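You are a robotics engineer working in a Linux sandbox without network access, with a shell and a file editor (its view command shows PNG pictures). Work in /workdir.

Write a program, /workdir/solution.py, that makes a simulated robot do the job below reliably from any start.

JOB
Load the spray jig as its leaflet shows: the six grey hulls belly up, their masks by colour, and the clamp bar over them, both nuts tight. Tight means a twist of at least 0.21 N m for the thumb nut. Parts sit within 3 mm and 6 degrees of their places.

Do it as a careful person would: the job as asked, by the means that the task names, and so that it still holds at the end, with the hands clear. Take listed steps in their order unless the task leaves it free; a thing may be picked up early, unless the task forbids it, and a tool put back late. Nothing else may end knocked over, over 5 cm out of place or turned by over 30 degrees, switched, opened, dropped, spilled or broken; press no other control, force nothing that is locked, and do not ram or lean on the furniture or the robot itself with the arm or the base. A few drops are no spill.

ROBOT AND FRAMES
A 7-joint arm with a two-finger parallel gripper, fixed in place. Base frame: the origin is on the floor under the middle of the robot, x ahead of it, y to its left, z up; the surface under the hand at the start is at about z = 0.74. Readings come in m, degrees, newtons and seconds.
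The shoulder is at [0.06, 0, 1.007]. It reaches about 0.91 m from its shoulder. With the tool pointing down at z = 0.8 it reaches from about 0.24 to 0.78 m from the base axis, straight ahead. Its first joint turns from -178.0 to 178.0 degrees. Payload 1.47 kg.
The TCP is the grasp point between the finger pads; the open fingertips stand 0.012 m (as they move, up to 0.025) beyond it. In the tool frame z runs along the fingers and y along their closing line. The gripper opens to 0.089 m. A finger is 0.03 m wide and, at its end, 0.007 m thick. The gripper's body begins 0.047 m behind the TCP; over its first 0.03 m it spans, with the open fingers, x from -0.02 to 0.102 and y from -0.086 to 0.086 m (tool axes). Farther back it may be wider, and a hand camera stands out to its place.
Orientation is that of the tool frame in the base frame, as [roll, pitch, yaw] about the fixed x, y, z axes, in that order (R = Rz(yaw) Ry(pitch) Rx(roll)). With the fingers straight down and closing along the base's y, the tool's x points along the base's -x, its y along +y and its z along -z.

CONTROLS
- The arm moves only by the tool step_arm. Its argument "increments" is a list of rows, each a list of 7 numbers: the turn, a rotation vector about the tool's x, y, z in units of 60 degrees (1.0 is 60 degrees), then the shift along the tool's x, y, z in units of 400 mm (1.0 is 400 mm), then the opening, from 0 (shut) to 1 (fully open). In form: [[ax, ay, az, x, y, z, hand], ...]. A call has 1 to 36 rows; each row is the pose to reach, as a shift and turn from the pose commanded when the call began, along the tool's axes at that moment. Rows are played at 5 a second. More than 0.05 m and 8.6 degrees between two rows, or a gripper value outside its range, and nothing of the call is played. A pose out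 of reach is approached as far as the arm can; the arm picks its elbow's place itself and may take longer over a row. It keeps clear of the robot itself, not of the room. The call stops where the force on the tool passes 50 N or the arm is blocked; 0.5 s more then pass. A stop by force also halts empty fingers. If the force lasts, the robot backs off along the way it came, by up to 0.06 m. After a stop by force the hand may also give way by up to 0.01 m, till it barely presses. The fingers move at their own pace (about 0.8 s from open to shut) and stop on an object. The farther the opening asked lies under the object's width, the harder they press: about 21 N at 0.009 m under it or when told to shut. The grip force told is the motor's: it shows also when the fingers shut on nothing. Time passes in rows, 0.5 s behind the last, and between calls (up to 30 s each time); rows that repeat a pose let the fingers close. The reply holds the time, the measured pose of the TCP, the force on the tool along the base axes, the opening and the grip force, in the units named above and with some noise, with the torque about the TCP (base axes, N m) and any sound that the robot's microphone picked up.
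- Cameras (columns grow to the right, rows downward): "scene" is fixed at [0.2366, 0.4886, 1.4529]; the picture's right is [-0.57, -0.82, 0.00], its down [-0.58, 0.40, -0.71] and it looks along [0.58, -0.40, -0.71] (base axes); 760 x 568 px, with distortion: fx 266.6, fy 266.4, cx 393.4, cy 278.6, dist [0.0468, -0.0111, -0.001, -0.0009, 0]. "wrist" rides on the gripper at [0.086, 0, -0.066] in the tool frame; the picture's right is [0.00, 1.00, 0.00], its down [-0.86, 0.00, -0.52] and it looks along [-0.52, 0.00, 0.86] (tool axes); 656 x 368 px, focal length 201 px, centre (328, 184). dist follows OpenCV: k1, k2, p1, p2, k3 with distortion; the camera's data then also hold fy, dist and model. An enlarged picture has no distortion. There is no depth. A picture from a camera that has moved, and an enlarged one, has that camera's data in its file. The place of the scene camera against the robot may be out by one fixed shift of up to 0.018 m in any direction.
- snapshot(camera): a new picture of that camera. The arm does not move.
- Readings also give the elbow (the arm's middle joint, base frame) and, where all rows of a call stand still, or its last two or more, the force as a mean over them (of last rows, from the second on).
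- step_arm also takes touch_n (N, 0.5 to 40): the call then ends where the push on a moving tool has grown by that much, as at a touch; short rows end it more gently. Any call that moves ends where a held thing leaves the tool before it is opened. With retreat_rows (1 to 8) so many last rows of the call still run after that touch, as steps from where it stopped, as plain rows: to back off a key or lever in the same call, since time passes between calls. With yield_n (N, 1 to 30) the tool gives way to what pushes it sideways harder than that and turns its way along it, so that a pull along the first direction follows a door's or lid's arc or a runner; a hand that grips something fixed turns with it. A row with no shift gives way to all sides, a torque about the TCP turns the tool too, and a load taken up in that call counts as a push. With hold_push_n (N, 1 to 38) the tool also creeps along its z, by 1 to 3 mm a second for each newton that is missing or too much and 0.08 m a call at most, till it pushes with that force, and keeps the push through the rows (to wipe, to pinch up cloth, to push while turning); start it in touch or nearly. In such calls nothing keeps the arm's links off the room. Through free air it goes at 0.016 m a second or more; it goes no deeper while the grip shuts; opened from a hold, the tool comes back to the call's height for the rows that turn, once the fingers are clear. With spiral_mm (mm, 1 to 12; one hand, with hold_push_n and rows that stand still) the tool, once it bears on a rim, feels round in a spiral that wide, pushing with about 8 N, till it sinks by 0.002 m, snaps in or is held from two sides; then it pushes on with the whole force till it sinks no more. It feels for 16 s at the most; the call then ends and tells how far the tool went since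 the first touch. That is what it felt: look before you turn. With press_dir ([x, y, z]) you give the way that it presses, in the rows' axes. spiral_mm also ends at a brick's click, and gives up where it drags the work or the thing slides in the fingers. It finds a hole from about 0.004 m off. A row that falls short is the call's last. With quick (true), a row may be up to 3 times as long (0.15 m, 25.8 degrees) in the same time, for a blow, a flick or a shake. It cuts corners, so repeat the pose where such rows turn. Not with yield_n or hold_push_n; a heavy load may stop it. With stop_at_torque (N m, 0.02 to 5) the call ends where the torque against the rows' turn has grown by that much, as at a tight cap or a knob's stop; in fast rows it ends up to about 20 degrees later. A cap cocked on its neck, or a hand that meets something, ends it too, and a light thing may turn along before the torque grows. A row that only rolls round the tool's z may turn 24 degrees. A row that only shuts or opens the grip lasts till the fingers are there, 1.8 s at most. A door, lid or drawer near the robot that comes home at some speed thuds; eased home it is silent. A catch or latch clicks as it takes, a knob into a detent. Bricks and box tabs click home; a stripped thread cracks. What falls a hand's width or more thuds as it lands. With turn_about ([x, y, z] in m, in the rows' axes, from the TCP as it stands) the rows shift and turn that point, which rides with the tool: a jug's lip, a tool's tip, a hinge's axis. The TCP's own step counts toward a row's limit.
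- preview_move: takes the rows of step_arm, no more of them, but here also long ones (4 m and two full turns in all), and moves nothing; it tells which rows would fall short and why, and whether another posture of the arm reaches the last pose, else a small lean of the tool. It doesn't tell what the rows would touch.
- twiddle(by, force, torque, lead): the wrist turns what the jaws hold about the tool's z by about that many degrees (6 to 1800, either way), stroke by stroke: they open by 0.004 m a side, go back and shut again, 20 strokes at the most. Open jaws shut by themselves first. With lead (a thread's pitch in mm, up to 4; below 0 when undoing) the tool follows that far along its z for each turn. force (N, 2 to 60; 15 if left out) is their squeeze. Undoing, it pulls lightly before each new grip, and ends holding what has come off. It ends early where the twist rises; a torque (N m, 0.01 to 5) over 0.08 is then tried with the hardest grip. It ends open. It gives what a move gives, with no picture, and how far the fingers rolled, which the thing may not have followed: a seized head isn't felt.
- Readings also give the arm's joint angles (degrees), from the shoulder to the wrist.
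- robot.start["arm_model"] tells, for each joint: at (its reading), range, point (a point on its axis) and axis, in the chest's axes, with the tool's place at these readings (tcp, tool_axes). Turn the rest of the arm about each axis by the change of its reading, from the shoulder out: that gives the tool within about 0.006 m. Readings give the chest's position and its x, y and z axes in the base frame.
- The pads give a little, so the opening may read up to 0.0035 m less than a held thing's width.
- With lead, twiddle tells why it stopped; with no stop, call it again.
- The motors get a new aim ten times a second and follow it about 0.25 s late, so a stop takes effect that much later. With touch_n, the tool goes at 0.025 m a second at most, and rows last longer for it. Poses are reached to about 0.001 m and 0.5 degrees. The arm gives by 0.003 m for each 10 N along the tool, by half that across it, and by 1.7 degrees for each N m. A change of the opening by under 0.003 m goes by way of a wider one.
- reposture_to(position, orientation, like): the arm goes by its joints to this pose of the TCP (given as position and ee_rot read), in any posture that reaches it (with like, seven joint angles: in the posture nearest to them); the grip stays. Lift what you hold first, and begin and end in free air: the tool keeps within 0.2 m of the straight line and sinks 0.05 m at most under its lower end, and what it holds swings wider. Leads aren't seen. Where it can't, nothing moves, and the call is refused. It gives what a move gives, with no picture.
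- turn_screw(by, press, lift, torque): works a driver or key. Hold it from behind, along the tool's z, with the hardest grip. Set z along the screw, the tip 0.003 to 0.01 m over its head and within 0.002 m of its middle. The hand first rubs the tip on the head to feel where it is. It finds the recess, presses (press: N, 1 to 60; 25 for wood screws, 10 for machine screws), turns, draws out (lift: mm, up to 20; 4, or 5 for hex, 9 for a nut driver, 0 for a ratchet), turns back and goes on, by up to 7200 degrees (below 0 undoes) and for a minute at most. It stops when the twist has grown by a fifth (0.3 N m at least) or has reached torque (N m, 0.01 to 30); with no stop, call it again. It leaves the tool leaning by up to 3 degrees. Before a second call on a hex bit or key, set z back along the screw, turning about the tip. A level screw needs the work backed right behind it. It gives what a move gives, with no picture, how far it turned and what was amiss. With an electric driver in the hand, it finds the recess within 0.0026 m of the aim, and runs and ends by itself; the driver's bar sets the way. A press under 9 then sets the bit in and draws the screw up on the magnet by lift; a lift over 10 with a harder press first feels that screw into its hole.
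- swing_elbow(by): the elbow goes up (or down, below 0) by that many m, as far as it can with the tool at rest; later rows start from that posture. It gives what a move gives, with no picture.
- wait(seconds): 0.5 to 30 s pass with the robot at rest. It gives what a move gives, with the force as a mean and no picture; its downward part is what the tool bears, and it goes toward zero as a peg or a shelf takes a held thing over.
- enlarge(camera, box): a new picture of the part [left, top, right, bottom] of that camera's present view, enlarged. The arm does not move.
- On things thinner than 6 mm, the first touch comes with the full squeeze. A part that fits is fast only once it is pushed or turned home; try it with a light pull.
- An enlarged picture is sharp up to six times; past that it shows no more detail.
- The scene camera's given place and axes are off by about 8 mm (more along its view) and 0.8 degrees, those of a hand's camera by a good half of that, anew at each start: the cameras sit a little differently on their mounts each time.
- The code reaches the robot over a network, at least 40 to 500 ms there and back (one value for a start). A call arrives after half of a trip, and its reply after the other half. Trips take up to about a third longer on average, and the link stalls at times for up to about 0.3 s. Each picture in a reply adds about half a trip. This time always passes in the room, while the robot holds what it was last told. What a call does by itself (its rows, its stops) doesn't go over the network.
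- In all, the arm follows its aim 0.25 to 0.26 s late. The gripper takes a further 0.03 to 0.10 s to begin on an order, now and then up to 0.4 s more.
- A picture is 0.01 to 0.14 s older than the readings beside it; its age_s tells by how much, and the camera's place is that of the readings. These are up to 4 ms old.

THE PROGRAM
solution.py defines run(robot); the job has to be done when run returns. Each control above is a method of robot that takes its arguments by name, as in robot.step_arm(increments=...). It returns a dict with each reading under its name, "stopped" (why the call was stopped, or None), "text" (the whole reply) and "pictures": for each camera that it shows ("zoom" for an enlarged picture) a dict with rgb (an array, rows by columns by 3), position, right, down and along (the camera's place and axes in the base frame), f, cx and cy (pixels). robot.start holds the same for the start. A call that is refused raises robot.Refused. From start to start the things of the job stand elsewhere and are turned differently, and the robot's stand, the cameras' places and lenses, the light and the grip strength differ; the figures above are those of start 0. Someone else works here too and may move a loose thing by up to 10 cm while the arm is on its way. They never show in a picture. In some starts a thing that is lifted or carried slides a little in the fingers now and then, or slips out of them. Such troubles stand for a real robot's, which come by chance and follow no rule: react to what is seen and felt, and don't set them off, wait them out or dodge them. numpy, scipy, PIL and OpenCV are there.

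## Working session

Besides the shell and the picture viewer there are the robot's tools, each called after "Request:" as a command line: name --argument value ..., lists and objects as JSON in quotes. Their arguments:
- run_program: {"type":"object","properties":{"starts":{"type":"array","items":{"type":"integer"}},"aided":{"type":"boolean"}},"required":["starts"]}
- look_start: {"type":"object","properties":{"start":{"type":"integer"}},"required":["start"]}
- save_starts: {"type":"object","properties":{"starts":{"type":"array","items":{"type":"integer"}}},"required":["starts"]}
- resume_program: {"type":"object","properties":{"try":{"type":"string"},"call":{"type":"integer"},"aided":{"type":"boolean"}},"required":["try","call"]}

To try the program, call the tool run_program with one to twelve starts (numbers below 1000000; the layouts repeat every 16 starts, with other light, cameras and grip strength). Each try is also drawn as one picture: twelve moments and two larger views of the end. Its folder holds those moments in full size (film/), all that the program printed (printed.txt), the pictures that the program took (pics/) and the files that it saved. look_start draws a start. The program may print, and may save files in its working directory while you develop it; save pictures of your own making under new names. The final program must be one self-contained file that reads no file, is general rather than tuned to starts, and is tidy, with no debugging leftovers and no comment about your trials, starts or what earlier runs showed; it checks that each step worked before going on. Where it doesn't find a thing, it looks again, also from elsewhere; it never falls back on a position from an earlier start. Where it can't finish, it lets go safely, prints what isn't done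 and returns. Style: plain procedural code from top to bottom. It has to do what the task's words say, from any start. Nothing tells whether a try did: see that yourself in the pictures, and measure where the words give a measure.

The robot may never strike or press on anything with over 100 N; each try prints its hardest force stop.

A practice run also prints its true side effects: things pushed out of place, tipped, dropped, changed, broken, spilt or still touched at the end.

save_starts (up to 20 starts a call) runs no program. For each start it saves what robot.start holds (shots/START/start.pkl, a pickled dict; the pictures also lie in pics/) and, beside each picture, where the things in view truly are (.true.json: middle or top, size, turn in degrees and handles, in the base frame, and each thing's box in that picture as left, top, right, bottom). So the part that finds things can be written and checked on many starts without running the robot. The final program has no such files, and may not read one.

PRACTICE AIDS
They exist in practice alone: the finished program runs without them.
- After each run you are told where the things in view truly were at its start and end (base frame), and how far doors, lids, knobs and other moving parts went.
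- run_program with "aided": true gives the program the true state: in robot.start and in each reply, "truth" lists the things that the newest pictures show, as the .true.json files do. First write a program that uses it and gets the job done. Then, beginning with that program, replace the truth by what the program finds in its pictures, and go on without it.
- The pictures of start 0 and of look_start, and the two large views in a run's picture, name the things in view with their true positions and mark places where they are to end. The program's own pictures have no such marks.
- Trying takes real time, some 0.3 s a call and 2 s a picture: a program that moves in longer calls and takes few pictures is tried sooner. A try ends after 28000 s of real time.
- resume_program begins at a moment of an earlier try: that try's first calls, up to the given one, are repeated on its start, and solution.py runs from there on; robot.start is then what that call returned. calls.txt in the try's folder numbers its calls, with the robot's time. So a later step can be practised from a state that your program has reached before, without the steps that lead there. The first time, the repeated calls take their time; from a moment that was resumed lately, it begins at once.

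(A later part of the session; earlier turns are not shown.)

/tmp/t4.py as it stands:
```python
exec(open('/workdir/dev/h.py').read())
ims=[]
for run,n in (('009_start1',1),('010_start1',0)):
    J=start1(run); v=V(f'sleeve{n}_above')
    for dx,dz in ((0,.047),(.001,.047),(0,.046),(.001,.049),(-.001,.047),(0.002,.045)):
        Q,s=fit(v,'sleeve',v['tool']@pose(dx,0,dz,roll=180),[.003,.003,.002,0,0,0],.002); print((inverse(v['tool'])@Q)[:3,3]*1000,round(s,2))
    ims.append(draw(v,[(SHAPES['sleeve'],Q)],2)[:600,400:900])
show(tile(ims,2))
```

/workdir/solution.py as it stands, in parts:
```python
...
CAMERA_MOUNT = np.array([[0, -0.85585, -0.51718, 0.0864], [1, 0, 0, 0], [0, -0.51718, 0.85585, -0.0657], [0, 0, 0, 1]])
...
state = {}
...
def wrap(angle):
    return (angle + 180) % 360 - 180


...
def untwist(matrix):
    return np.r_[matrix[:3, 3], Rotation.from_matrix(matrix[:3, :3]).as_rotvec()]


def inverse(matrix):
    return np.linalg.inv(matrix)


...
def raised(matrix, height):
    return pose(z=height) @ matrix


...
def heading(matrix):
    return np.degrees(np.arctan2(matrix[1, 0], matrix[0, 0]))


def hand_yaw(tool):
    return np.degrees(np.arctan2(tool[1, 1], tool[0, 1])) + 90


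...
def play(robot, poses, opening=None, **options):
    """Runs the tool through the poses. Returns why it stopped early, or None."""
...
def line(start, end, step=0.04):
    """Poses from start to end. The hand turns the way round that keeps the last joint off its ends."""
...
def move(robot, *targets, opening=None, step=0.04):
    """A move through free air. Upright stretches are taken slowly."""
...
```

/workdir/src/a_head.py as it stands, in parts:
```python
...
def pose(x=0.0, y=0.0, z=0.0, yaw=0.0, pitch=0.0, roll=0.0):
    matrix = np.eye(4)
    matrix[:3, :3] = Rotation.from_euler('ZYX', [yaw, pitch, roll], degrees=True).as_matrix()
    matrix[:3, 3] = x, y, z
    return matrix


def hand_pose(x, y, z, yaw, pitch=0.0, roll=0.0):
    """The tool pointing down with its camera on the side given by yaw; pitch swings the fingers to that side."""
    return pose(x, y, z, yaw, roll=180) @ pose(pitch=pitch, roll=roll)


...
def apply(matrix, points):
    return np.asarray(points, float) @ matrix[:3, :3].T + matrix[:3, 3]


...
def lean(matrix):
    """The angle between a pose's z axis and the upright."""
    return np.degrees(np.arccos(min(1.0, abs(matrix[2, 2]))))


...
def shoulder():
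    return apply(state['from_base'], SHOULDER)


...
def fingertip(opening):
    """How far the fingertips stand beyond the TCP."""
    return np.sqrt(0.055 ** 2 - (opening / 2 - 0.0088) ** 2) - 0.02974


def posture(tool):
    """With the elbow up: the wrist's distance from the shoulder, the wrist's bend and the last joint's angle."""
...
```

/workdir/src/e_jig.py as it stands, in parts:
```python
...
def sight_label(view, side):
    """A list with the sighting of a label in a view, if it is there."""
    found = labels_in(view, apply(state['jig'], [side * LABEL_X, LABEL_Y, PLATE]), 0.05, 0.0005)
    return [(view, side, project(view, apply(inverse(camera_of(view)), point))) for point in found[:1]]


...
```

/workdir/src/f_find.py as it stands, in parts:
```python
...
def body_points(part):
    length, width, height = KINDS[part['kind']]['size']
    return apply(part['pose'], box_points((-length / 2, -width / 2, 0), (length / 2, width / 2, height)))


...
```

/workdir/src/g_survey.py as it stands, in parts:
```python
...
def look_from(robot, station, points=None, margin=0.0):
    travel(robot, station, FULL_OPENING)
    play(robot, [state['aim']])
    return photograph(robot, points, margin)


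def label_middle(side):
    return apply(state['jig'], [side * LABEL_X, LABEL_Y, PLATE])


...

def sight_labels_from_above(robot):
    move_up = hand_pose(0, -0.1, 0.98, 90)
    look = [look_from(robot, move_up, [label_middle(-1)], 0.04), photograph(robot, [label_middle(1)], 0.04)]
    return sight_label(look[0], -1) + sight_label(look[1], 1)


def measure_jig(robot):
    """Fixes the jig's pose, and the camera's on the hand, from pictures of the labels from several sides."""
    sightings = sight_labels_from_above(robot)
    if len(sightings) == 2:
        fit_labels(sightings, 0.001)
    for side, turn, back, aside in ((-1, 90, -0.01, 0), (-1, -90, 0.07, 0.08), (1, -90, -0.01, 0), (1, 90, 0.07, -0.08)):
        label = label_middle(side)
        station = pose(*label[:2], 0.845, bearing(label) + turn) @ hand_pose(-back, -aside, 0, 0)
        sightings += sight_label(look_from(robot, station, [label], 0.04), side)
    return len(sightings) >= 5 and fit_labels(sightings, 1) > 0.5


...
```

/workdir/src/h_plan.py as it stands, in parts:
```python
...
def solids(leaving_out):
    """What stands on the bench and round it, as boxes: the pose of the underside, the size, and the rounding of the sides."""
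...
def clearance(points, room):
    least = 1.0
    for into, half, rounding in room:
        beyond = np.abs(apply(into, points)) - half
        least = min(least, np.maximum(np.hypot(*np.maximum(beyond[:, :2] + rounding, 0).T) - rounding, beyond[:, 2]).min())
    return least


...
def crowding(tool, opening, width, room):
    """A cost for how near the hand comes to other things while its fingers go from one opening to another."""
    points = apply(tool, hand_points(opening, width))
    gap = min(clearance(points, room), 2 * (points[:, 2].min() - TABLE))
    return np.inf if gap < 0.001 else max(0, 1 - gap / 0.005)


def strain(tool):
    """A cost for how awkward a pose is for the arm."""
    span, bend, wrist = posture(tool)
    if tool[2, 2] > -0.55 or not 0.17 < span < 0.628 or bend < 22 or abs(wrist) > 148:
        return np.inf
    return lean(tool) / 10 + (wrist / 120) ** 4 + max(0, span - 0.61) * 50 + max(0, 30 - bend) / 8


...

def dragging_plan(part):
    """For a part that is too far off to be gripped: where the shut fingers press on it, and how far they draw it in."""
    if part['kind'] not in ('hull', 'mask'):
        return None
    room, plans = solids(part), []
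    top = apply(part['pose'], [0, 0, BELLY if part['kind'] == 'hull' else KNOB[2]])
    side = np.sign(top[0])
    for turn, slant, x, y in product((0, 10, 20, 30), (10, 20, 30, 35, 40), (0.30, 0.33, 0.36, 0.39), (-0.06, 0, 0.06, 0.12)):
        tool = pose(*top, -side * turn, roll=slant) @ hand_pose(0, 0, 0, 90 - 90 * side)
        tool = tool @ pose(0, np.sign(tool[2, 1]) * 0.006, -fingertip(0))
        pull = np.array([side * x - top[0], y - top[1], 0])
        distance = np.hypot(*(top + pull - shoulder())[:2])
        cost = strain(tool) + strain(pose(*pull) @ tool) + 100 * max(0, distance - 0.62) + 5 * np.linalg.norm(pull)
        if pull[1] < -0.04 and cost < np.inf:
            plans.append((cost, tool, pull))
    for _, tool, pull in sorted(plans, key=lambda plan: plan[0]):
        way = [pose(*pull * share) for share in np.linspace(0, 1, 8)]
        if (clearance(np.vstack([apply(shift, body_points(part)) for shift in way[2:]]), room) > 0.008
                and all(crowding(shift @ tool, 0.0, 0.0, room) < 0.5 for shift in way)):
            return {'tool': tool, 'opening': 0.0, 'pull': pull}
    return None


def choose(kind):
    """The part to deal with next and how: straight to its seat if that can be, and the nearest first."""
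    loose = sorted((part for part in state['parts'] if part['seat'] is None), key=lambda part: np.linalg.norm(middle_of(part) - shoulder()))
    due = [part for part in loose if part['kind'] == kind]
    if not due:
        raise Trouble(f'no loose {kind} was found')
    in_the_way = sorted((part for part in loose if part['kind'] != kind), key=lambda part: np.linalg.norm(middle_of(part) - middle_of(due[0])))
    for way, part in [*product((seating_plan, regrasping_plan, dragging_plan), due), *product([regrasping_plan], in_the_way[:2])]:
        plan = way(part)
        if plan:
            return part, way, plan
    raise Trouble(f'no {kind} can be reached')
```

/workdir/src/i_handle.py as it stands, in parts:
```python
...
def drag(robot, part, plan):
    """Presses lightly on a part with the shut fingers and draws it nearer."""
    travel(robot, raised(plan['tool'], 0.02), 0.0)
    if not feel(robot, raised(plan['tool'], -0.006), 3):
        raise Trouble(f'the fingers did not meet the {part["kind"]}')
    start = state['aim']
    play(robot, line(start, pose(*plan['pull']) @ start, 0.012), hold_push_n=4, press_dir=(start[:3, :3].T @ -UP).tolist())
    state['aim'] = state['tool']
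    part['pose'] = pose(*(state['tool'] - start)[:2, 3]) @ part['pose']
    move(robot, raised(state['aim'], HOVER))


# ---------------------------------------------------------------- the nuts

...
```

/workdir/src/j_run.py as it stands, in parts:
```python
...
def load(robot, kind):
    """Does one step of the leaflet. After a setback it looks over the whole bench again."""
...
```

```bash
cd /workdir; cat > dev/t5.py <<'E'
exec(open('/workdir/dev/h.py').read())
out=pickle.load(open('/workdir/dev/surveys.pkl','rb'))
kept,b,fb=out['011_start103']
state.update(from_base=fb,jig=np.eye(4),board=b,held=None); print(shoulder())
for kind in ('hull','mask'):
    part=max([p for p in kept if p['kind']==kind],key=lambda p:p['pose'][1,3]); state['parts']=[part]
    top=apply(part['pose'],[0,0,BELLY if kind=='hull' else .028]); side=np.sign(top[0])
    for turn,slant in product((0,10,20,30),(30,35,40,45)):
        tool = pose(*top, -side * turn, roll=slant) @ hand_pose(0, 0, 0, 90 - 90 * side)
        tool = tool @ pose(0, np.sign(tool[2, 1]) * 0.006, -fingertip(0))
        print(kind,turn,slant,*[np.round(posture(pose(*d)@tool),3) for d in ((0,0,0),(0,-.1,0),(0,-.15,0),(0,-.2,0))])
E
python dev/t5.py
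```

```text
[-0.05 -0.53  1.01]
hull 0 30 [  0.62  30.67 -49.88] [  0.54  19.   -28.74] [  0.5   16.69 -15.65] [ 0.47 15.82 -1.66]
hull 0 35 [  0.61  23.49 -39.47] [ 0.53 16.41 -8.57] [ 0.5  15.89  7.71] [ 0.47 16.22 19.49]
hull 0 40 [  0.6   18.77 -23.89] [ 0.54 16.19 15.29] [ 0.51 16.73 26.06] [ 0.47 18.22 32.85]
hull 0 45 [ 0.6  17.09  0.52] [ 0.54 17.33 30.38] [ 0.5  19.35 36.84] [ 0.46 22.04 42.65]
hull 10 30 [  0.61  25.6  -66.83] [  0.53  12.68 -44.94] [  0.5   10.97 -18.69] [ 0.49 12.29 13.91]
hull 10 35 [  0.6   16.83 -58.27] [ 0.55 12.78  5.26] [ 0.54 13.92 35.67] [ 0.51 12.72 48.58]
hull 10 40 [  0.6   11.25 -33.19] [ 0.57 14.59 48.69] [ 0.54 12.16 57.64] [ 0.49 11.3  54.94]
hull 10 45 [ 0.63 18.3  28.46] [ 0.56 11.43 62.92] [ 0.52 11.32 56.18] [ 0.47 14.76 52.61]
hull 20 30 [  0.61  23.42 -87.22] [  0.52   8.11 -72.83] [  0.51   9.56 -18.55] [ 0.53 15.65 38.93]
hull 20 35 [  0.59  13.46 -85.94] [ 0.58 16.78 21.42] [ 0.57 17.28 65.68] [ 0.53 12.5  75.81]
hull 20 40 [  0.58   5.22 -67.36] [ 0.59 16.62 77.33] [ 0.55 10.06 82.97] [ 0.51  6.94 86.1 ]
hull 20 45 [ 0.67 31.86 76.08] [ 0.57  7.7  87.3 ] [ 0.53  5.51 91.88] [ 0.48  8.17 72.79]
hull 30 30 [   0.61   24.72 -108.12] [   0.52    8.6  -112.67] [   0.51    8.53 -154.15] [  0.55  20.27 110.92]
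hull 30 35 [   0.6    15.53 -115.37] [  0.58  15.87 160.68] [  0.57  18.02 106.99] [ 0.53 12.2  93.17]
hull 30 40 [   0.59    9.92 -144.07] [  0.59  16.34 107.02] [ 0.55  9.62 94.17] [ 0.51  3.73 87.82]
hull 30 45 [  0.64  21.09 144.83] [ 0.57  8.3  94.77] [ 0.53  4.44 81.02] [ 0.49  5.83 91.64]
mask 0 30 [ 0.66 50.06 49.43] [ 0.58 29.53 28.93] [ 0.54 26.3  19.58] [ 0.51 24.64 10.33]
mask 0 35 [ 0.64 39.32 41.45] [ 0.57 25.83 16.98] [ 0.54 24.2   6.27] [ 0.5  23.9  -3.49]
mask 0 40 [ 0.63 31.4  30.56] [ 0.56 24.13  3.03] [ 0.53 23.99 -7.91] [  0.5   24.85 -16.87]
mask 0 45 [ 0.63 26.98 17.64] [  0.56  24.28 -11.27] [  0.53  25.4  -20.89] [  0.5   27.25 -28.4 ]
mask 10 30 [ 0.65 44.47 62.64] [ 0.57 22.69 42.74] [ 0.53 19.19 31.86] [ 0.5  17.44 19.93]
mask 10 35 [ 0.64 30.17 54.46] [ 0.56 17.65 27.96] [ 0.53 16.16 12.19] [ 0.5  16.08 -2.26]
mask 10 40 [ 0.62 21.9  43.6 ] [ 0.56 15.55  3.17] [  0.54  15.69 -13.17] [  0.5   16.6  -22.24]
mask 10 45 [ 0.62 16.89 25.02] [  0.57  15.58 -22.72] [  0.53  16.53 -29.71] [  0.5   18.8  -34.21]
mask 20 30 [ 0.64 37.65 77.17] [ 0.56 17.39 61.69] [ 0.52 13.06 49.39] [ 0.49 11.15 29.41]
mask 20 35 [ 0.63 24.77 73.03] [ 0.55 10.69 43.2 ] [ 0.54 12.07  2.05] [  0.53  13.6  -26.75]
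mask 20 40 [ 0.62 14.98 65.56] [  0.59  15.5  -22.37] [  0.57  14.87 -47.11] [  0.54  12.68 -54.93]
mask 20 45 [ 0.62 10.97 29.71] [  0.6   15.18 -59.17] [  0.57  11.57 -64.8 ] [  0.52  10.94 -57.78]
mask 30 30 [ 0.64 36.51 94.01] [ 0.56 14.89 86.77] [ 0.51  9.04 77.95] [ 0.49  7.45 40.23]
mask 30 35 [ 0.63 23.55 95.35] [ 0.54  5.77 81.65] [ 0.56 12.87  0.74] [  0.57  18.03 -57.26]
mask 30 40 [ 0.61 13.11 98.01] [  0.64  28.43 -71.11] [  0.59  17.78 -77.99] [  0.55  11.58 -81.11]
mask 30 45 [  0.61   7.44 131.31] [  0.62  16.6  -86.67] [  0.57   8.46 -87.28] [  0.53   5.59 -91.59]
```

```bash
cd /workdir; python - <<'E'
s=open('src/h_plan.py').read()
old=s[s.index('def dragging_plan'):s.index('def choose')]
new='''def pressing_pose(point, turn, slant):
    """The shut fingers with their lower edge on a point, slanting towards the robot, the camera away from the leaflet."""
    side = np.sign(point[0])
    return pose(*point, -side * turn, roll=slant) @ hand_pose(0, 0, 0, 90 - 90 * side) @ pose(0, -side * 0.006, -fingertip(0))


def dragging_plan(part):
    """For a part that is too far off to be gripped: the poses between which the fingers draw it in."""
    if part['kind'] not in ('hull', 'mask'):
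        return None
    room, plans = solids(part), []
    top = apply(part['pose'], [0, 0, BELLY if part['kind'] == 'hull' else KNOB[2]])
    for turn, slant, x, y in product((0, 10, 20, 30), (20, 30, 35, 40, 45), (0.30, 0.33, 0.36, 0.39), (-0.06, 0, 0.06, 0.12)):
        goal = np.array([np.sign(top[0]) * x, y, top[2]])
        tool, end = pressing_pose(top, turn, slant), pressing_pose(goal, turn, 15)
        cost = strain(tool) + strain(end) + 100 * max(0, np.hypot(*(goal - shoulder())[:2]) - 0.61) + 5 * np.linalg.norm(goal - top)
        if y < top[1] - 0.04 and cost < np.inf:
            plans.append((cost, tool, end, goal - top))
    for _, tool, end, pull in sorted(plans, key=lambda plan: plan[0]):
        swept = np.vstack([body_points(part) + share * pull for share in np.linspace(0.2, 1, 8)])
        if clearance(swept, room) > 0.008 and all(crowding(at, 0.0, 0.0, room) < 0.5 for at in [tool] + line(tool, end)):
            return {'tool': tool, 'opening': 0.0, 'end': end, 'pull': pull}
    return None


'''
s=s.replace(old,new); open('src/h_plan.py','w').write(s)
s=open('src/i_handle.py').read()
old=s[s.index("    start = state['aim']\n    play(robot, line(start, pose(*plan"):s.index("    move(robot, raised(state['aim'], HOVER))\n\n\n# ------")]
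new='''    start = state['aim']
    end = raised(plan['end'], (start - plan['tool'])[2, 3])
    if not play(robot, line(start, end, 0.012), hold_push_n=4, press_dir=(start[:3, :3].T @ -UP).tolist()):
        part['pose'] = pose(*plan['pull']) @ part['pose']
    state['aim'] = state['tool']
'''
s=s.replace(old,new); open('src/i_handle.py','w').write(s)
s=open('src/g_survey.py').read()
old=s[s.index('def sight_labels_from_above'):s.index('def measure_jig')]
new='''def sight_labels_from_above(robot):
    left = look_from(robot, hand_pose(0, -0.1, 0.98, 90), [label_middle(-1)], 0.04)
    return sight_label(left, -1) + sight_label(photograph(robot, [label_middle(1)], 0.04), 1)


'''
s=s.replace(old,new); open('src/g_survey.py','w').write(s)
E
python - <<'E'
exec(open('/workdir/dev/h.py').read())
for x in (-.3,.3):
    T=pressing_pose([x,0,0],0,40); print(apply(T,[(0,.006,fingertip(0)),(0,-.006,fingertip(0))])*1000)
E
timeout 500 python dev/t4.py 100 103 109 | cut -c1-150
cat > dev/hooks.py <<'E'


# ================================================================ development hooks
import pickle, time, traceback, os
np.set_printoptions(precision=1, suppress=True, linewidth=220)
DEV = {'n': 0, 'stages': None}
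def log(*a):
    with open('log.txt', 'a') as f: f.write(' '.join(map(str, a)) + '\n')
def fmt(P): return '%s y%.1f l%.1f' % (P[:3, 3] * 1000, heading(P), lean(P))
def now(): return 't%.0f' % state['reply']['t']
def snap_state(): return {k: v for k, v in state.items() if k not in ('reply', 'offsets')}
class Spy:
    def __init__(self, robot): self._r = robot; self.calls = 0
    def __getattr__(self, name):
        f = getattr(self._r, name)
        if not callable(f) or name == 'Refused': return f
        def g(**kw):
            self.calls += 1
            r = f(**kw)
            if 'position' in r:
                T = state['from_base'] @ pose(*r['position'], *r['ee_rot'][::-1]); q = r['joint angles']; m = posture(T)
                log('  c%d t%.0f %s %s %s hy%.1f l%.1f F%s Tz%.2f w%.1f/%.0f q%s m%.2f,%d,%d %s' % (self.calls, r['t'], name[:4], len(kw.get('increments', [])), T[:3, 3] * 1000, wrap(hand_yaw(T)), lean(T), np.array(r['ft_force']), r['torque'][2], r['width'] * 1000, r['finger_force'],
                    np.round(q).astype(int), m[0], m[1], m[2], ' '.join(k[:5] for k in kw if k not in ('increments',))), r['stopped'] or '',
                    *(['\n      ' + '; '.join(r['text'].split('\n')[12:])] if 'spiral_mm' in kw or 'sound' in r['text'] or name == 'twiddle' else []))
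            return r
        return g
_photograph = photograph
def photograph(robot, points=None, margin=0.0):
    view = _photograph(robot, points, margin)
    DEV['n'] += 1; view['n'] = DEV['n']
    small = dict(view, image=np.uint8(np.round(view['image'] * state['white'])), white=state['white'])
    pickle.dump({'view': small, 'state': snap_state(), 'call': robot.calls}, open('v%03d.pkl' % DEV['n'], 'wb'))
    log('  photo v%03d c%d zoom %.1f' % (DEV['n'], robot.calls, view['focal'] / state['focal']))
    return view
_search = search
def search(view, part, pivot, ranges):
    at, support = _search(view, part, pivot, ranges)
    log('  search v%03d %s s%.2f %s moved %s' % (view['n'], part['kind'], support, fmt(at), untwist(inverse(part['pose']) @ at) * [1000, 1000, 1000, 57.3, 57.3, 57.3]))
    pickle.dump({'kind': part['kind'], 'prior': part['pose'], 'at': at, 'pivot': pivot, 'ranges': ranges}, open('s%03d.pkl' % view['n'], 'wb'))
    return at, support
def traced(name, after=None):
    f = globals()[name]
    def g(*a, **k):
        log('>', name, now())
        try: r = f(*a, **k)
        except Trouble as e:
            log('TROUBLE', name, e); raise
        if after: log('<', name, after(r, *a))
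        return r
    globals()[name] = g
def parts_text(): return ''.join('\n      %s %s s%.2f %s %s' % (p['kind'], p['colour'], p['support'], fmt(p['pose']), 'seated' if p['seat'] else '') for p in state['parts'])
traced('find_jig', lambda r, *a: 'shoulder %s' % (shoulder() * 1000))
traced('measure_jig', lambda r, *a: '%s jig %s mount %s' % (r, fmt(state['jig']), untwist(inverse(CAMERA_MOUNT) @ state['mount']) * [1000, 1000, 1000, 57.3, 57.3, 57.3]))
traced('follow_jig', lambda r, *a: 'jig %s %.2f' % (state['jig'][:2, 3] * 1000, heading(state['jig'])))
traced('read_leaflet', lambda r, *a: [s['colour'] for s in r if s['kind'] == 'mask'])
traced('survey', lambda r, *a: 'board %s %s' % (state['board'] is not None and fmt(state['board']), parts_text()))
traced('choose', lambda r, *a: '%s %s %s %s tool %s hy%.0f open %.0f' % (r[1].__name__, r[0]['kind'], r[0]['colour'], fmt(r[0]['pose']), fmt(r[2]['tool']), hand_yaw(r[2]['tool']), r[2]['opening'] * 1000))
traced('look_at_bar', lambda r, robot, bar: fmt(bar['pose']))
traced('lower', lambda r, *a: 'goal %s GAP %.1f' % (fmt(r[0]), r[1] * 1000))
traced('put_in_place', lambda r, *a: 'seated %d' % sum(p['seat'] is not None for p in state['parts']))
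for _name in ('pick_up', 'set_aside', 'drag', 'screw_down', 'let_go', 'load'): traced(_name)
_load = load
def load(robot, kind):
    if DEV['stages'] is None or kind in DEV['stages']: _load(robot, kind)
_run = run
def run(robot):
    robot = Spy(robot)
    try: _run(robot)
    except Exception:
        log(traceback.format_exc()); print(traceback.format_exc()[-600:])
    log('END', now(), parts_text())
E
cat > dev/build.sh <<'E'
#!/bin/bash
# build.sh [dev [extra python line]]
cd /workdir
cat src/*.py > solution.py
if [ "$1" = dev ]; then cat dev/hooks.py >> solution.py; echo "$2" >> solution.py; fi
python -m py_compile solution.py && wc -l solution.py
E
chmod +x dev/build.sh; dev/build.sh dev; python -m pyflakes solution.py 2>/dev/null | head
```

```text
[[-300.      9.19    7.71]
 [-300.      0.      0.  ]]
[[300.     0.     0.  ]
 [300.     9.19   7.71]]
100 8s/1.7 h~4:146>-2 h:127>3 h:121>-9 h:115>10 hDRAG20(192) h:128>-16 hDRAG40(268) h:146>17 m:54>-3 m:50>3 m:59>-9 m:60>-16 m~20:-52>-107 m~35:-49>-1
103 9s/1.3 h:-82>-1 h:-65>5 h:122>-8 h:107>-15 hASIDE~25:93>0 h:0>11 hDRAG30(215) h~5:146>-19 m:39>5 m:50>-1 m:51>11 m:59>-21 m~20:-48>109 mDRAG45(271
109 43s/2.8 h~5:-5>145 h:143>-20 h:125>-11 h:119>8 hASIDE:-57>90 h:-90>-1 sASIDE:-7>0 sASIDE:0>0 sASIDE:0>0 sASIDE:0>0 sASIDE:0>0 sASIDE:0>0 sASIDE:0>
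1279 solution.py
```

```bash
cd /workdir && wc -l src/*.py dev/*.py && cat dev/build.sh && grep -h '^def ' src/*.py | sed 's/(.*//' | sort | uniq -d
```

```text
   160 src/a_head.py
   101 src/b_move.py
    95 src/c_shapes.py
   119 src/d_see.py
    95 src/e_jig.py
   125 src/f_find.py
    97 src/g_survey.py
   160 src/h_plan.py
   181 src/i_handle.py
    74 src/j_run.py
    51 dev/base.py
    89 dev/cal1.py
    71 dev/e1.py
   145 dev/e2.py
    36 dev/e3.py
     8 dev/g1.py
    19 dev/g2.py
     9 dev/g3.py
    10 dev/g4.py
    22 dev/g5.py
    62 dev/h.py
    71 dev/hooks.py
    22 dev/lay.py
    84 dev/lib.py
    12 dev/mont.py
    20 dev/t1.py
    18 dev/t2.py
    18 dev/t3.py
    28 dev/t4.py
    11 dev/t5.py
    31 dev/tk.py
     6 dev/w1.py
     8 dev/w2.py
    39 dev/w3.py
  2097 total
#!/bin/bash
# build.sh [dev [extra python line]]
cd /workdir
cat src/*.py > solution.py
if [ "$1" = dev ]; then cat dev/hooks.py >> solution.py; echo "$2" >> solution.py; fi
python -m py_compile solution.py && wc -l solution.py
```

```bash
cd /workdir && cat src/a_head.py src/b_move.py src/c_shapes.py
```

```text
"""Loads the spray jig: hulls, masks, spacer sleeves, clamp bar, washers and thumb nuts, in the leaflet's order.

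All work is done in the jig's frame: x along the jig, y towards its leaflet, z up from the floor.
Lengths are in metres and angles in degrees. A pose is a 4 x 4 matrix.
"""
from functools import lru_cache
from itertools import permutations, product

import cv2
import numpy as np
from scipy.optimize import least_squares
from scipy.spatial.transform import Rotation

# The arm and its hand camera.
SHOULDER = np.array([0.06, 0.0, 1.007])
UPPER_ARM, FOREARM, WRIST_OFFSET, TOOL_LENGTH = 0.2977, 0.3512, 0.076, 0.2468
FULL_OPENING = 0.0887
PICTURE = np.array([656, 368])
FAINT_EDGE = 0.14
CAMERA_MOUNT = np.array([[0, -0.85585, -0.51718, 0.0864], [1, 0, 0, 0], [0, -0.51718, 0.85585, -0.0657], [0, 0, 0, 1]])

# The bench and the jig.
TABLE, PLATE = 0.740, 0.752
NESTS = (-0.160, -0.096, -0.032, 0.032, 0.096, 0.160)
STUDS = (-0.212, 0.212)
LABEL_X, LABEL_Y = 0.204, -0.0566
LEAFLET_FOOT, LEAFLET_SLOPE = 0.072, 61

# How things look: size, height of the top face, height at which they lie, colours, and the least share of edges to be seen.
KINDS = {
    'bar': {'size': (0.448, 0.018, 0.008), 'face': 0.008, 'floor': 0.754, 'colours': ('blue',), 'least': 0.45},
    'mask': {'size': (0.130, 0.0465, 0.010), 'face': 0.010, 'floor': TABLE, 'colours': ('green', 'brown', 'black'), 'least': 0.5},
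    'hull': {'size': (0.100, 0.041, 0.018), 'face': 0.016, 'floor': TABLE, 'colours': ('grey',), 'least': 0.42},
    'nut': {'size': (0.028, 0.028, 0.012), 'face': 0.012, 'floor': 0.743, 'colours': ('brass',), 'least': 0.33},
    'sleeve': {'size': (0.016, 0.016, 0.037), 'face': 0.037, 'floor': 0.742, 'colours': ('cream',), 'least': 0.45},
    'washer': {'size': (0.022, 0.022, 0.004), 'face': 0.004, 'floor': 0.750, 'colours': ('grey',), 'least': 0.55},
    'fallen sleeve': {'size': (0.037, 0.016, 0.016), 'face': 0.008, 'floor': 0.742, 'colours': ('cream',), 'least': 0.42},
}
KNOB, BOARD, BELLY = (0.018, 0.016, 0.028), (0.408, 0.084, 0.006), 0.0142

# The leaflet's steps: where the parts go, their turn and height there, how far above that they meet the jig,
# and the height on the part at which it is gripped.
STEPS = {
    'hull': {'places': NESTS, 'yaw': 90, 'seat': PLATE, 'rim': 0.005, 'grip': 0.010},
    'mask': {'places': NESTS, 'yaw': 90, 'seat': 0.761, 'rim': 0.010, 'grip': 0.018},
    'sleeve': {'places': STUDS, 'yaw': 0, 'seat': PLATE, 'rim': 0.058, 'grip': 0.025},
    'bar': {'places': (0.0,), 'yaw': 0, 'seat': 0.789, 'rim': 0.021, 'grip': 0.002},
    'washer': {'places': STUDS, 'yaw': 0, 'seat': 0.797, 'rim': 0.013, 'grip': 0.0045},
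    'nut': {'places': STUDS, 'yaw': 0, 'seat': 0.801, 'rim': 0.009, 'grip': 0.008},
}

# Ways of working: the line along which the hand crosses the bench, the least height of what it carries,
# how far above a part it stops to look, and how much it opens to let go.
LANE, CARRY, HOVER, RELEASE = -0.05, 0.822, 0.045, 0.007
THREAD_PITCH, STROKE, TIGHT = 0.001, 264, 0.30

state = {}


class Trouble(Exception):
    """A step that cannot be finished."""


# ---------------------------------------------------------------- geometry

def wrap(angle):
    return (angle + 180) % 360 - 180


def pose(x=0.0, y=0.0, z=0.0, yaw=0.0, pitch=0.0, roll=0.0):
    matrix = np.eye(4)
    matrix[:3, :3] = Rotation.from_euler('ZYX', [yaw, pitch, roll], degrees=True).as_matrix()
    matrix[:3, 3] = x, y, z
    return matrix


def hand_pose(x, y, z, yaw, pitch=0.0, roll=0.0):
    """The tool pointing down with its camera on the side given by yaw; pitch swings the fingers to that side."""
    return pose(x, y, z, yaw, roll=180) @ pose(pitch=pitch, roll=roll)


def twist(vector):
    """The pose made of a shift and a rotation vector in radians."""
    matrix = np.eye(4)
    matrix[:3, :3] = cv2.Rodrigues(np.array(vector[3:], float))[0]
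    matrix[:3, 3] = vector[:3]
    return matrix


def untwist(matrix):
    return np.r_[matrix[:3, 3], Rotation.from_matrix(matrix[:3, :3]).as_rotvec()]


def inverse(matrix):
    return np.linalg.inv(matrix)


def apply(matrix, points):
    return np.asarray(points, float) @ matrix[:3, :3].T + matrix[:3, 3]


def raised(matrix, height):
    return pose(z=height) @ matrix


def moved_to(matrix, x, y, z):
    result = matrix.copy()
    result[:3, 3] = x, y, z
    return result


def difference(a, b):
    """The distance and the angle between two poses."""
    step = untwist(inverse(a) @ b)
    return np.linalg.norm(step[:3]), np.degrees(np.linalg.norm(step[3:]))


def heading(matrix):
    return np.degrees(np.arctan2(matrix[1, 0], matrix[0, 0]))


def lean(matrix):
    """The angle between a pose's z axis and the upright."""
    return np.degrees(np.arccos(min(1.0, abs(matrix[2, 2]))))


def hand_yaw(tool):
    return np.degrees(np.arctan2(tool[1, 1], tool[0, 1])) + 90


def shoulder():
    return apply(state['from_base'], SHOULDER)


def bearing(point):
    """The direction in which the shoulder sees a point."""
    return np.degrees(np.arctan2(point[1] - shoulder()[1], point[0] - shoulder()[0]))


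def fingertip(opening):
    """How far the fingertips stand beyond the TCP."""
    return np.sqrt(0.055 ** 2 - (opening / 2 - 0.0088) ** 2) - 0.02974


def posture(tool):
    """With the elbow up: the wrist's distance from the shoulder, the wrist's bend and the last joint's angle."""
    along = tool[:3, 2]
    flange = tool[:3, 3] - TOOL_LENGTH * along - shoulder()
    forearm = np.r_[flange[:2], 0.0]
    for _ in range(6):
        across = forearm - (forearm @ along) * along
        across /= np.linalg.norm(across) + 1e-9
        wrist = flange - WRIST_OFFSET * across
        span, level = np.linalg.norm(wrist), np.linalg.norm(wrist[:2])
        corner = np.arccos(np.clip((span ** 2 + FOREARM ** 2 - UPPER_ARM ** 2) / (2 * span * FOREARM), -1, 1))
        slope = np.arctan2(wrist[2], level) - corner - np.radians(12.75)
        forearm = np.r_[np.cos(slope) * wrist[:2] / level, np.sin(slope)]
    return span, np.degrees(np.arccos(forearm @ along)), -np.degrees(np.arctan2(across @ tool[:3, 1], across @ tool[:3, 0]))


# ---------------------------------------------------------------- moving

def note(reply):
    state['reply'] = reply
    roll, pitch, yaw = reply['ee_rot']
    state['tool'] = state['from_base'] @ pose(*reply['position'], yaw, pitch, roll)
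    return reply


def play(robot, poses, opening=None, **options):
    """Runs the tool through the poses. Returns why it stopped early, or None."""
    if opening is not None:
        state['opening'] = opening
    hand = float(np.clip(state['opening'] / FULL_OPENING, 0, 1))
    for first in range(0, len(poses), 36):
        batch = poses[first:first + 36]
        steps = [untwist(inverse(state['aim']) @ target) for target in batch]
        rows = [[*(np.degrees(step[3:]) / 60).tolist(), *(step[:3] / 0.4).tolist(), hand] for step in steps]
        stopped = note(robot.step_arm(increments=rows, **options))['stopped']
        distance, angle = difference(batch[-1], state['tool'])
        if stopped or distance > 0.008 or angle > 3:
            state['aim'] = state['tool']
            return stopped or 'the arm fell short'
        # The commanded pose is not reported, so its estimate leans on the readings, the more the longer the move.
        trust = min(0.7, 0.2 + 2 * np.linalg.norm(steps[-1][:3]))
        error = untwist(inverse(batch[-1]) @ state['tool'])
        state['aim'] = batch[-1] @ twist(error * np.repeat([trust, 0.25], 3))
    return None


def line(start, end, step=0.04):
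    """Poses from start to end. The hand turns the way round that keeps the last joint off its ends."""
    yaws = [bearing(at[:3, 3]) + wrap(hand_yaw(at) - bearing(at[:3, 3])) for at in (start, end)]
    swing = wrap(bearing(end[:3, 3]) - bearing(start[:3, 3])) - bearing(end[:3, 3]) + bearing(start[:3, 3])
    turn = yaws[1] - yaws[0] + swing
    if abs(wrap(turn)) < 5:
        turn = wrap(turn)
    tilt = pose(yaw=-yaws[0]) @ start
    change = untwist(inverse(tilt) @ pose(yaw=-yaws[1]) @ end)[3:]
    shift = end[:3, 3] - start[:3, 3]
    count = int(max(1, np.ceil(np.linalg.norm(shift) / step), np.ceil((abs(turn) + np.degrees(np.linalg.norm(change))) / 8.2)))
    return [moved_to(pose(yaw=yaws[0] + turn * share) @ tilt @ twist([0, 0, 0, *change * share]), *start[:3, 3] + shift * share)
            for share in np.arange(1, count + 1) / count]


def move(robot, *targets, opening=None, step=0.04):
    """A move through free air. Upright stretches are taken slowly."""
    poses = [state['aim']]
    for target in targets:
        distance, angle = difference(poses[-1], target)
        if distance > 0.002 or angle > 1 or target is targets[-1]:
            upright = np.linalg.norm(target[:2, 3] - poses[-1][:2, 3]) < 0.005
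            poses += line(poses[-1], target, min(step, 0.025) if upright else step)
    stopped = play(robot, poses[1:] + poses[-1:], opening)
    if stopped:
        raise Trouble('a move was cut short: ' + stopped)


def settle(robot, target, length=0.0):
    """Moves to a nearby pose and nudges the tool till both ends of a thing of that length stand true."""
    move(robot, target, step=0.01)
    for _ in range(4):
        shift, turn = (state['tool'] - target)[:3, 3] * [1, 1, 0], untwist(state['tool'] @ inverse(target))[5]
        if np.linalg.norm(shift) + abs(turn) * length / 2 < 0.0005 + length / 1500:
            break
        play(robot, [moved_to(twist([0, 0, 0, 0, 0, -0.7 * turn]) @ state['aim'], *state['aim'][:3, 3] - 0.7 * shift)])


def feel(robot, target, force):
    """A slow move that ends at a touch. Returns whether it did."""
    return play(robot, line(state['aim'], target, 0.005), touch_n=force) is not None


def set_fingers(robot, opening):
    play(robot, [state['aim']], opening)
    return state['reply']['width']


def hang(tool):
    """How far the fingers, and what they hold, reach below the TCP."""
    held = state['held']
    return 0.03 if held is None else tool[2, 3] - body_points({**held, 'pose': tool @ held['grip']})[:, 2].min()


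def travel(robot, target, opening=None):
    """Goes up, along the lane with the hand upright, and out to the target. A target close by is reached directly."""
    way = [state['aim'], target]
    distance, angle = difference(*way)
    if distance > 0.05 or angle > 20:
        way[1:1] = [hand_pose(np.clip(end[0, 3], -0.36, 0.36), LANE, end[2, 3], hand_yaw(end)) for end in way]
        height = CARRY + max(hang(tool) for tool in way)
        way = [raised(tool, max(0, height - tool[2, 3])) for tool in way] + [target]
    move(robot, *way, opening=opening)


def change_frame(origin):
    """Makes the given pose the origin of all further work."""
    for name in ('from_base', 'aim', 'tool'):
        state[name] = inverse(origin) @ state[name]


# ---------------------------------------------------------------- shapes
# A shape is an array of points on edges: place, direction, and the normals of the two faces that meet there.
# Shapes are written in millimetres, with the origin in the middle of the part's underside.

UP, NONE = np.array([0.0, 0.0, 1.0]), np.zeros(3)


def edge(start, end, face=UP, other=NONE, spacing=2.0):
    start, end = np.array(start, float), np.array(end, float)
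    length = np.linalg.norm(end - start)
    count = max(1, round(length / spacing))
    return np.array([[(start + (end - start) * (k + 0.5) / count) / 1000, (end - start) / length, face, other] for k in range(count)])


def rectangle(length, width, z, spacing=2.0):
    corners = np.array([[1, -1], [1, 1], [-1, 1], [-1, -1]]) * [length / 2, width / 2]
    return np.vstack([edge([*start, z], [*end, z], spacing=spacing) for start, end in zip(corners, np.roll(corners, -1, axis=0))])


def outward(angle, slope=0.0):
    return pose(yaw=angle, pitch=-slope)[:3, 0]


def ring(radius, z, x=0.0, slopes=(90, 90)):
    """A level circle. The slopes are those of its faces' normals: 0 outward, 90 up, 180 inward."""
    return np.array([[(radius * outward(angle) + [x, 0, z]) / 1000, outward(angle + 90), *(outward(angle, slope) for slope in slopes)]
                     for angle in range(0, 360, 9)])


def tube(radius, height, bevel, bore, lead):
    """A bevelled cylinder with a chamfered bore, with lines down its side of which two show as its outline."""
    edges = []
    for z, side in ((0, -1), (height, 1)):
        edges += [ring(radius, z - side * bevel, slopes=(0, 45 * side)), ring(radius - bevel, z, slopes=(45 * side, 90 * side)),
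                  ring(bore + lead, z, slopes=(90 * side, 90 * side)), ring(bore, z - side * lead, slopes=(135 * side, 135 * side))]
    return np.vstack(edges + [edge(radius * outward(angle) + UP, radius * outward(angle) + (height - 1) * UP, outward(angle - 5), outward(angle + 5), 1.5)
                              for angle in range(0, 360, 10)])


def hull_shape():
    """Belly up, with the sloping plate towards +x: two screw holes, the belly's ends, the tracks and the fenders."""
    edges = [ring(2.4, 14.2, x) for x in (-42.5, 26)] + [edge((x, -13, 14.2), (x, 13, 14.2)) for x in (-45, 41.5)]
    for side in (-1, 1):
        for y in (14.6 * side, 20.1 * side):
            track = [(-47, y, 11.5), (-33, y, 18), (34, y, 18), (46, y, 11.5)]
            edges += [edge(start, end, spacing=4) for start, end in zip(track, track[1:])]
        edges.append(edge((-48, 20.5 * side, 3), (48, 20.5 * side, 3), np.array([0, side, 0]), spacing=4))
    return np.vstack(edges)


def placed(shape, at):
    return shape @ at[:3, :3].T + [at[:3, 3], NONE, NONE, NONE]


def showing(shape, eye):
    """Which edges can be seen from a point: creases with a face turned to it, and the outline of a round side."""
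    first, second = np.einsum('nfk,nk->fn', shape[:, 2:], eye - shape[:, 0]) > 0
    return np.where(np.isclose((shape[:, 2] * shape[:, 3]).sum(axis=1), np.cos(np.radians(10))), first != second, first | second)


def hand_boxes(opening):
    """The hand as boxes in the tool's frame, each given by two corners: fingers first, then body and camera."""
    half, tip = opening / 2, fingertip(opening)
    finger = [[(-0.015, half, tip - 0.018), (0.015, half + 0.007, tip)],
              [(-0.015, half, tip - 0.034), (0.015, half + 0.014, tip - 0.018)],
              [(-0.018, half, tip - 0.057), (0.018, half + 0.023, tip - 0.034)],
              [(-0.018, half, tip - 0.072), (0.018, half + 0.040, tip - 0.057)]]
    links = 0.048 + 0.43 * opening
    body = [[(-0.020, -links, -0.075), (0.020, links, -0.047)], [(-0.028, -0.052, -0.09), (0.028, 0.052, -0.05)],
            [(-0.056, -0.018, -0.125), (0, 0.018, -0.085)], [(-0.047, -0.047, -0.3), (0.047, 0.047, -0.09)],
            [(0, -0.015, -0.1), (0.107, 0.015, -0.058)]]
    return np.sort(np.vstack([finger, np.array(finger) * [1, -1, 1], body]), axis=1)


def box_points(low, high):
    """Points on the faces of a box."""
    axes = [np.linspace(start, end, int(np.clip((end - start) / 0.008 + 2, 3, 14))) for start, end in zip(low, high)]
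    points = np.stack(np.meshgrid(*axes), axis=-1).reshape(-1, 3)
    return points[np.any(np.isclose(points, low) | np.isclose(points, high), axis=1)]


LEAFLET = pose(0, LEAFLET_FOOT, TABLE, roll=LEAFLET_SLOPE)
FALLEN = pose(x=-0.0185, z=0.008, pitch=90)
SHAPES = {
    'label': rectangle(37.2, 18.6, 0, spacing=1),
    'hull': hull_shape(),
    'mask': np.vstack([rectangle(130, 46.5, 10), ring(2.5, 10, -59), ring(2.5, 10, 59), rectangle(17.5, 15.5, 28)]),
    'sleeve': tube(8, 36.9, 0.4, 3.45, 0.6),
    'fallen sleeve': placed(tube(8, 36.9, 0.4, 3.45, 0.6), FALLEN),
    'bar': np.vstack([rectangle(448, 18, 8, spacing=4), ring(4, 8, -212), ring(4, 8, 212)]),
    'washer': tube(10.95, 4, 0.4, 3.45, 0.6),
    'nut': np.vstack([tube(13.7, 11.8, 0.56, 3.3, 1.0), ring(10.95, 11.9)]),
}
```

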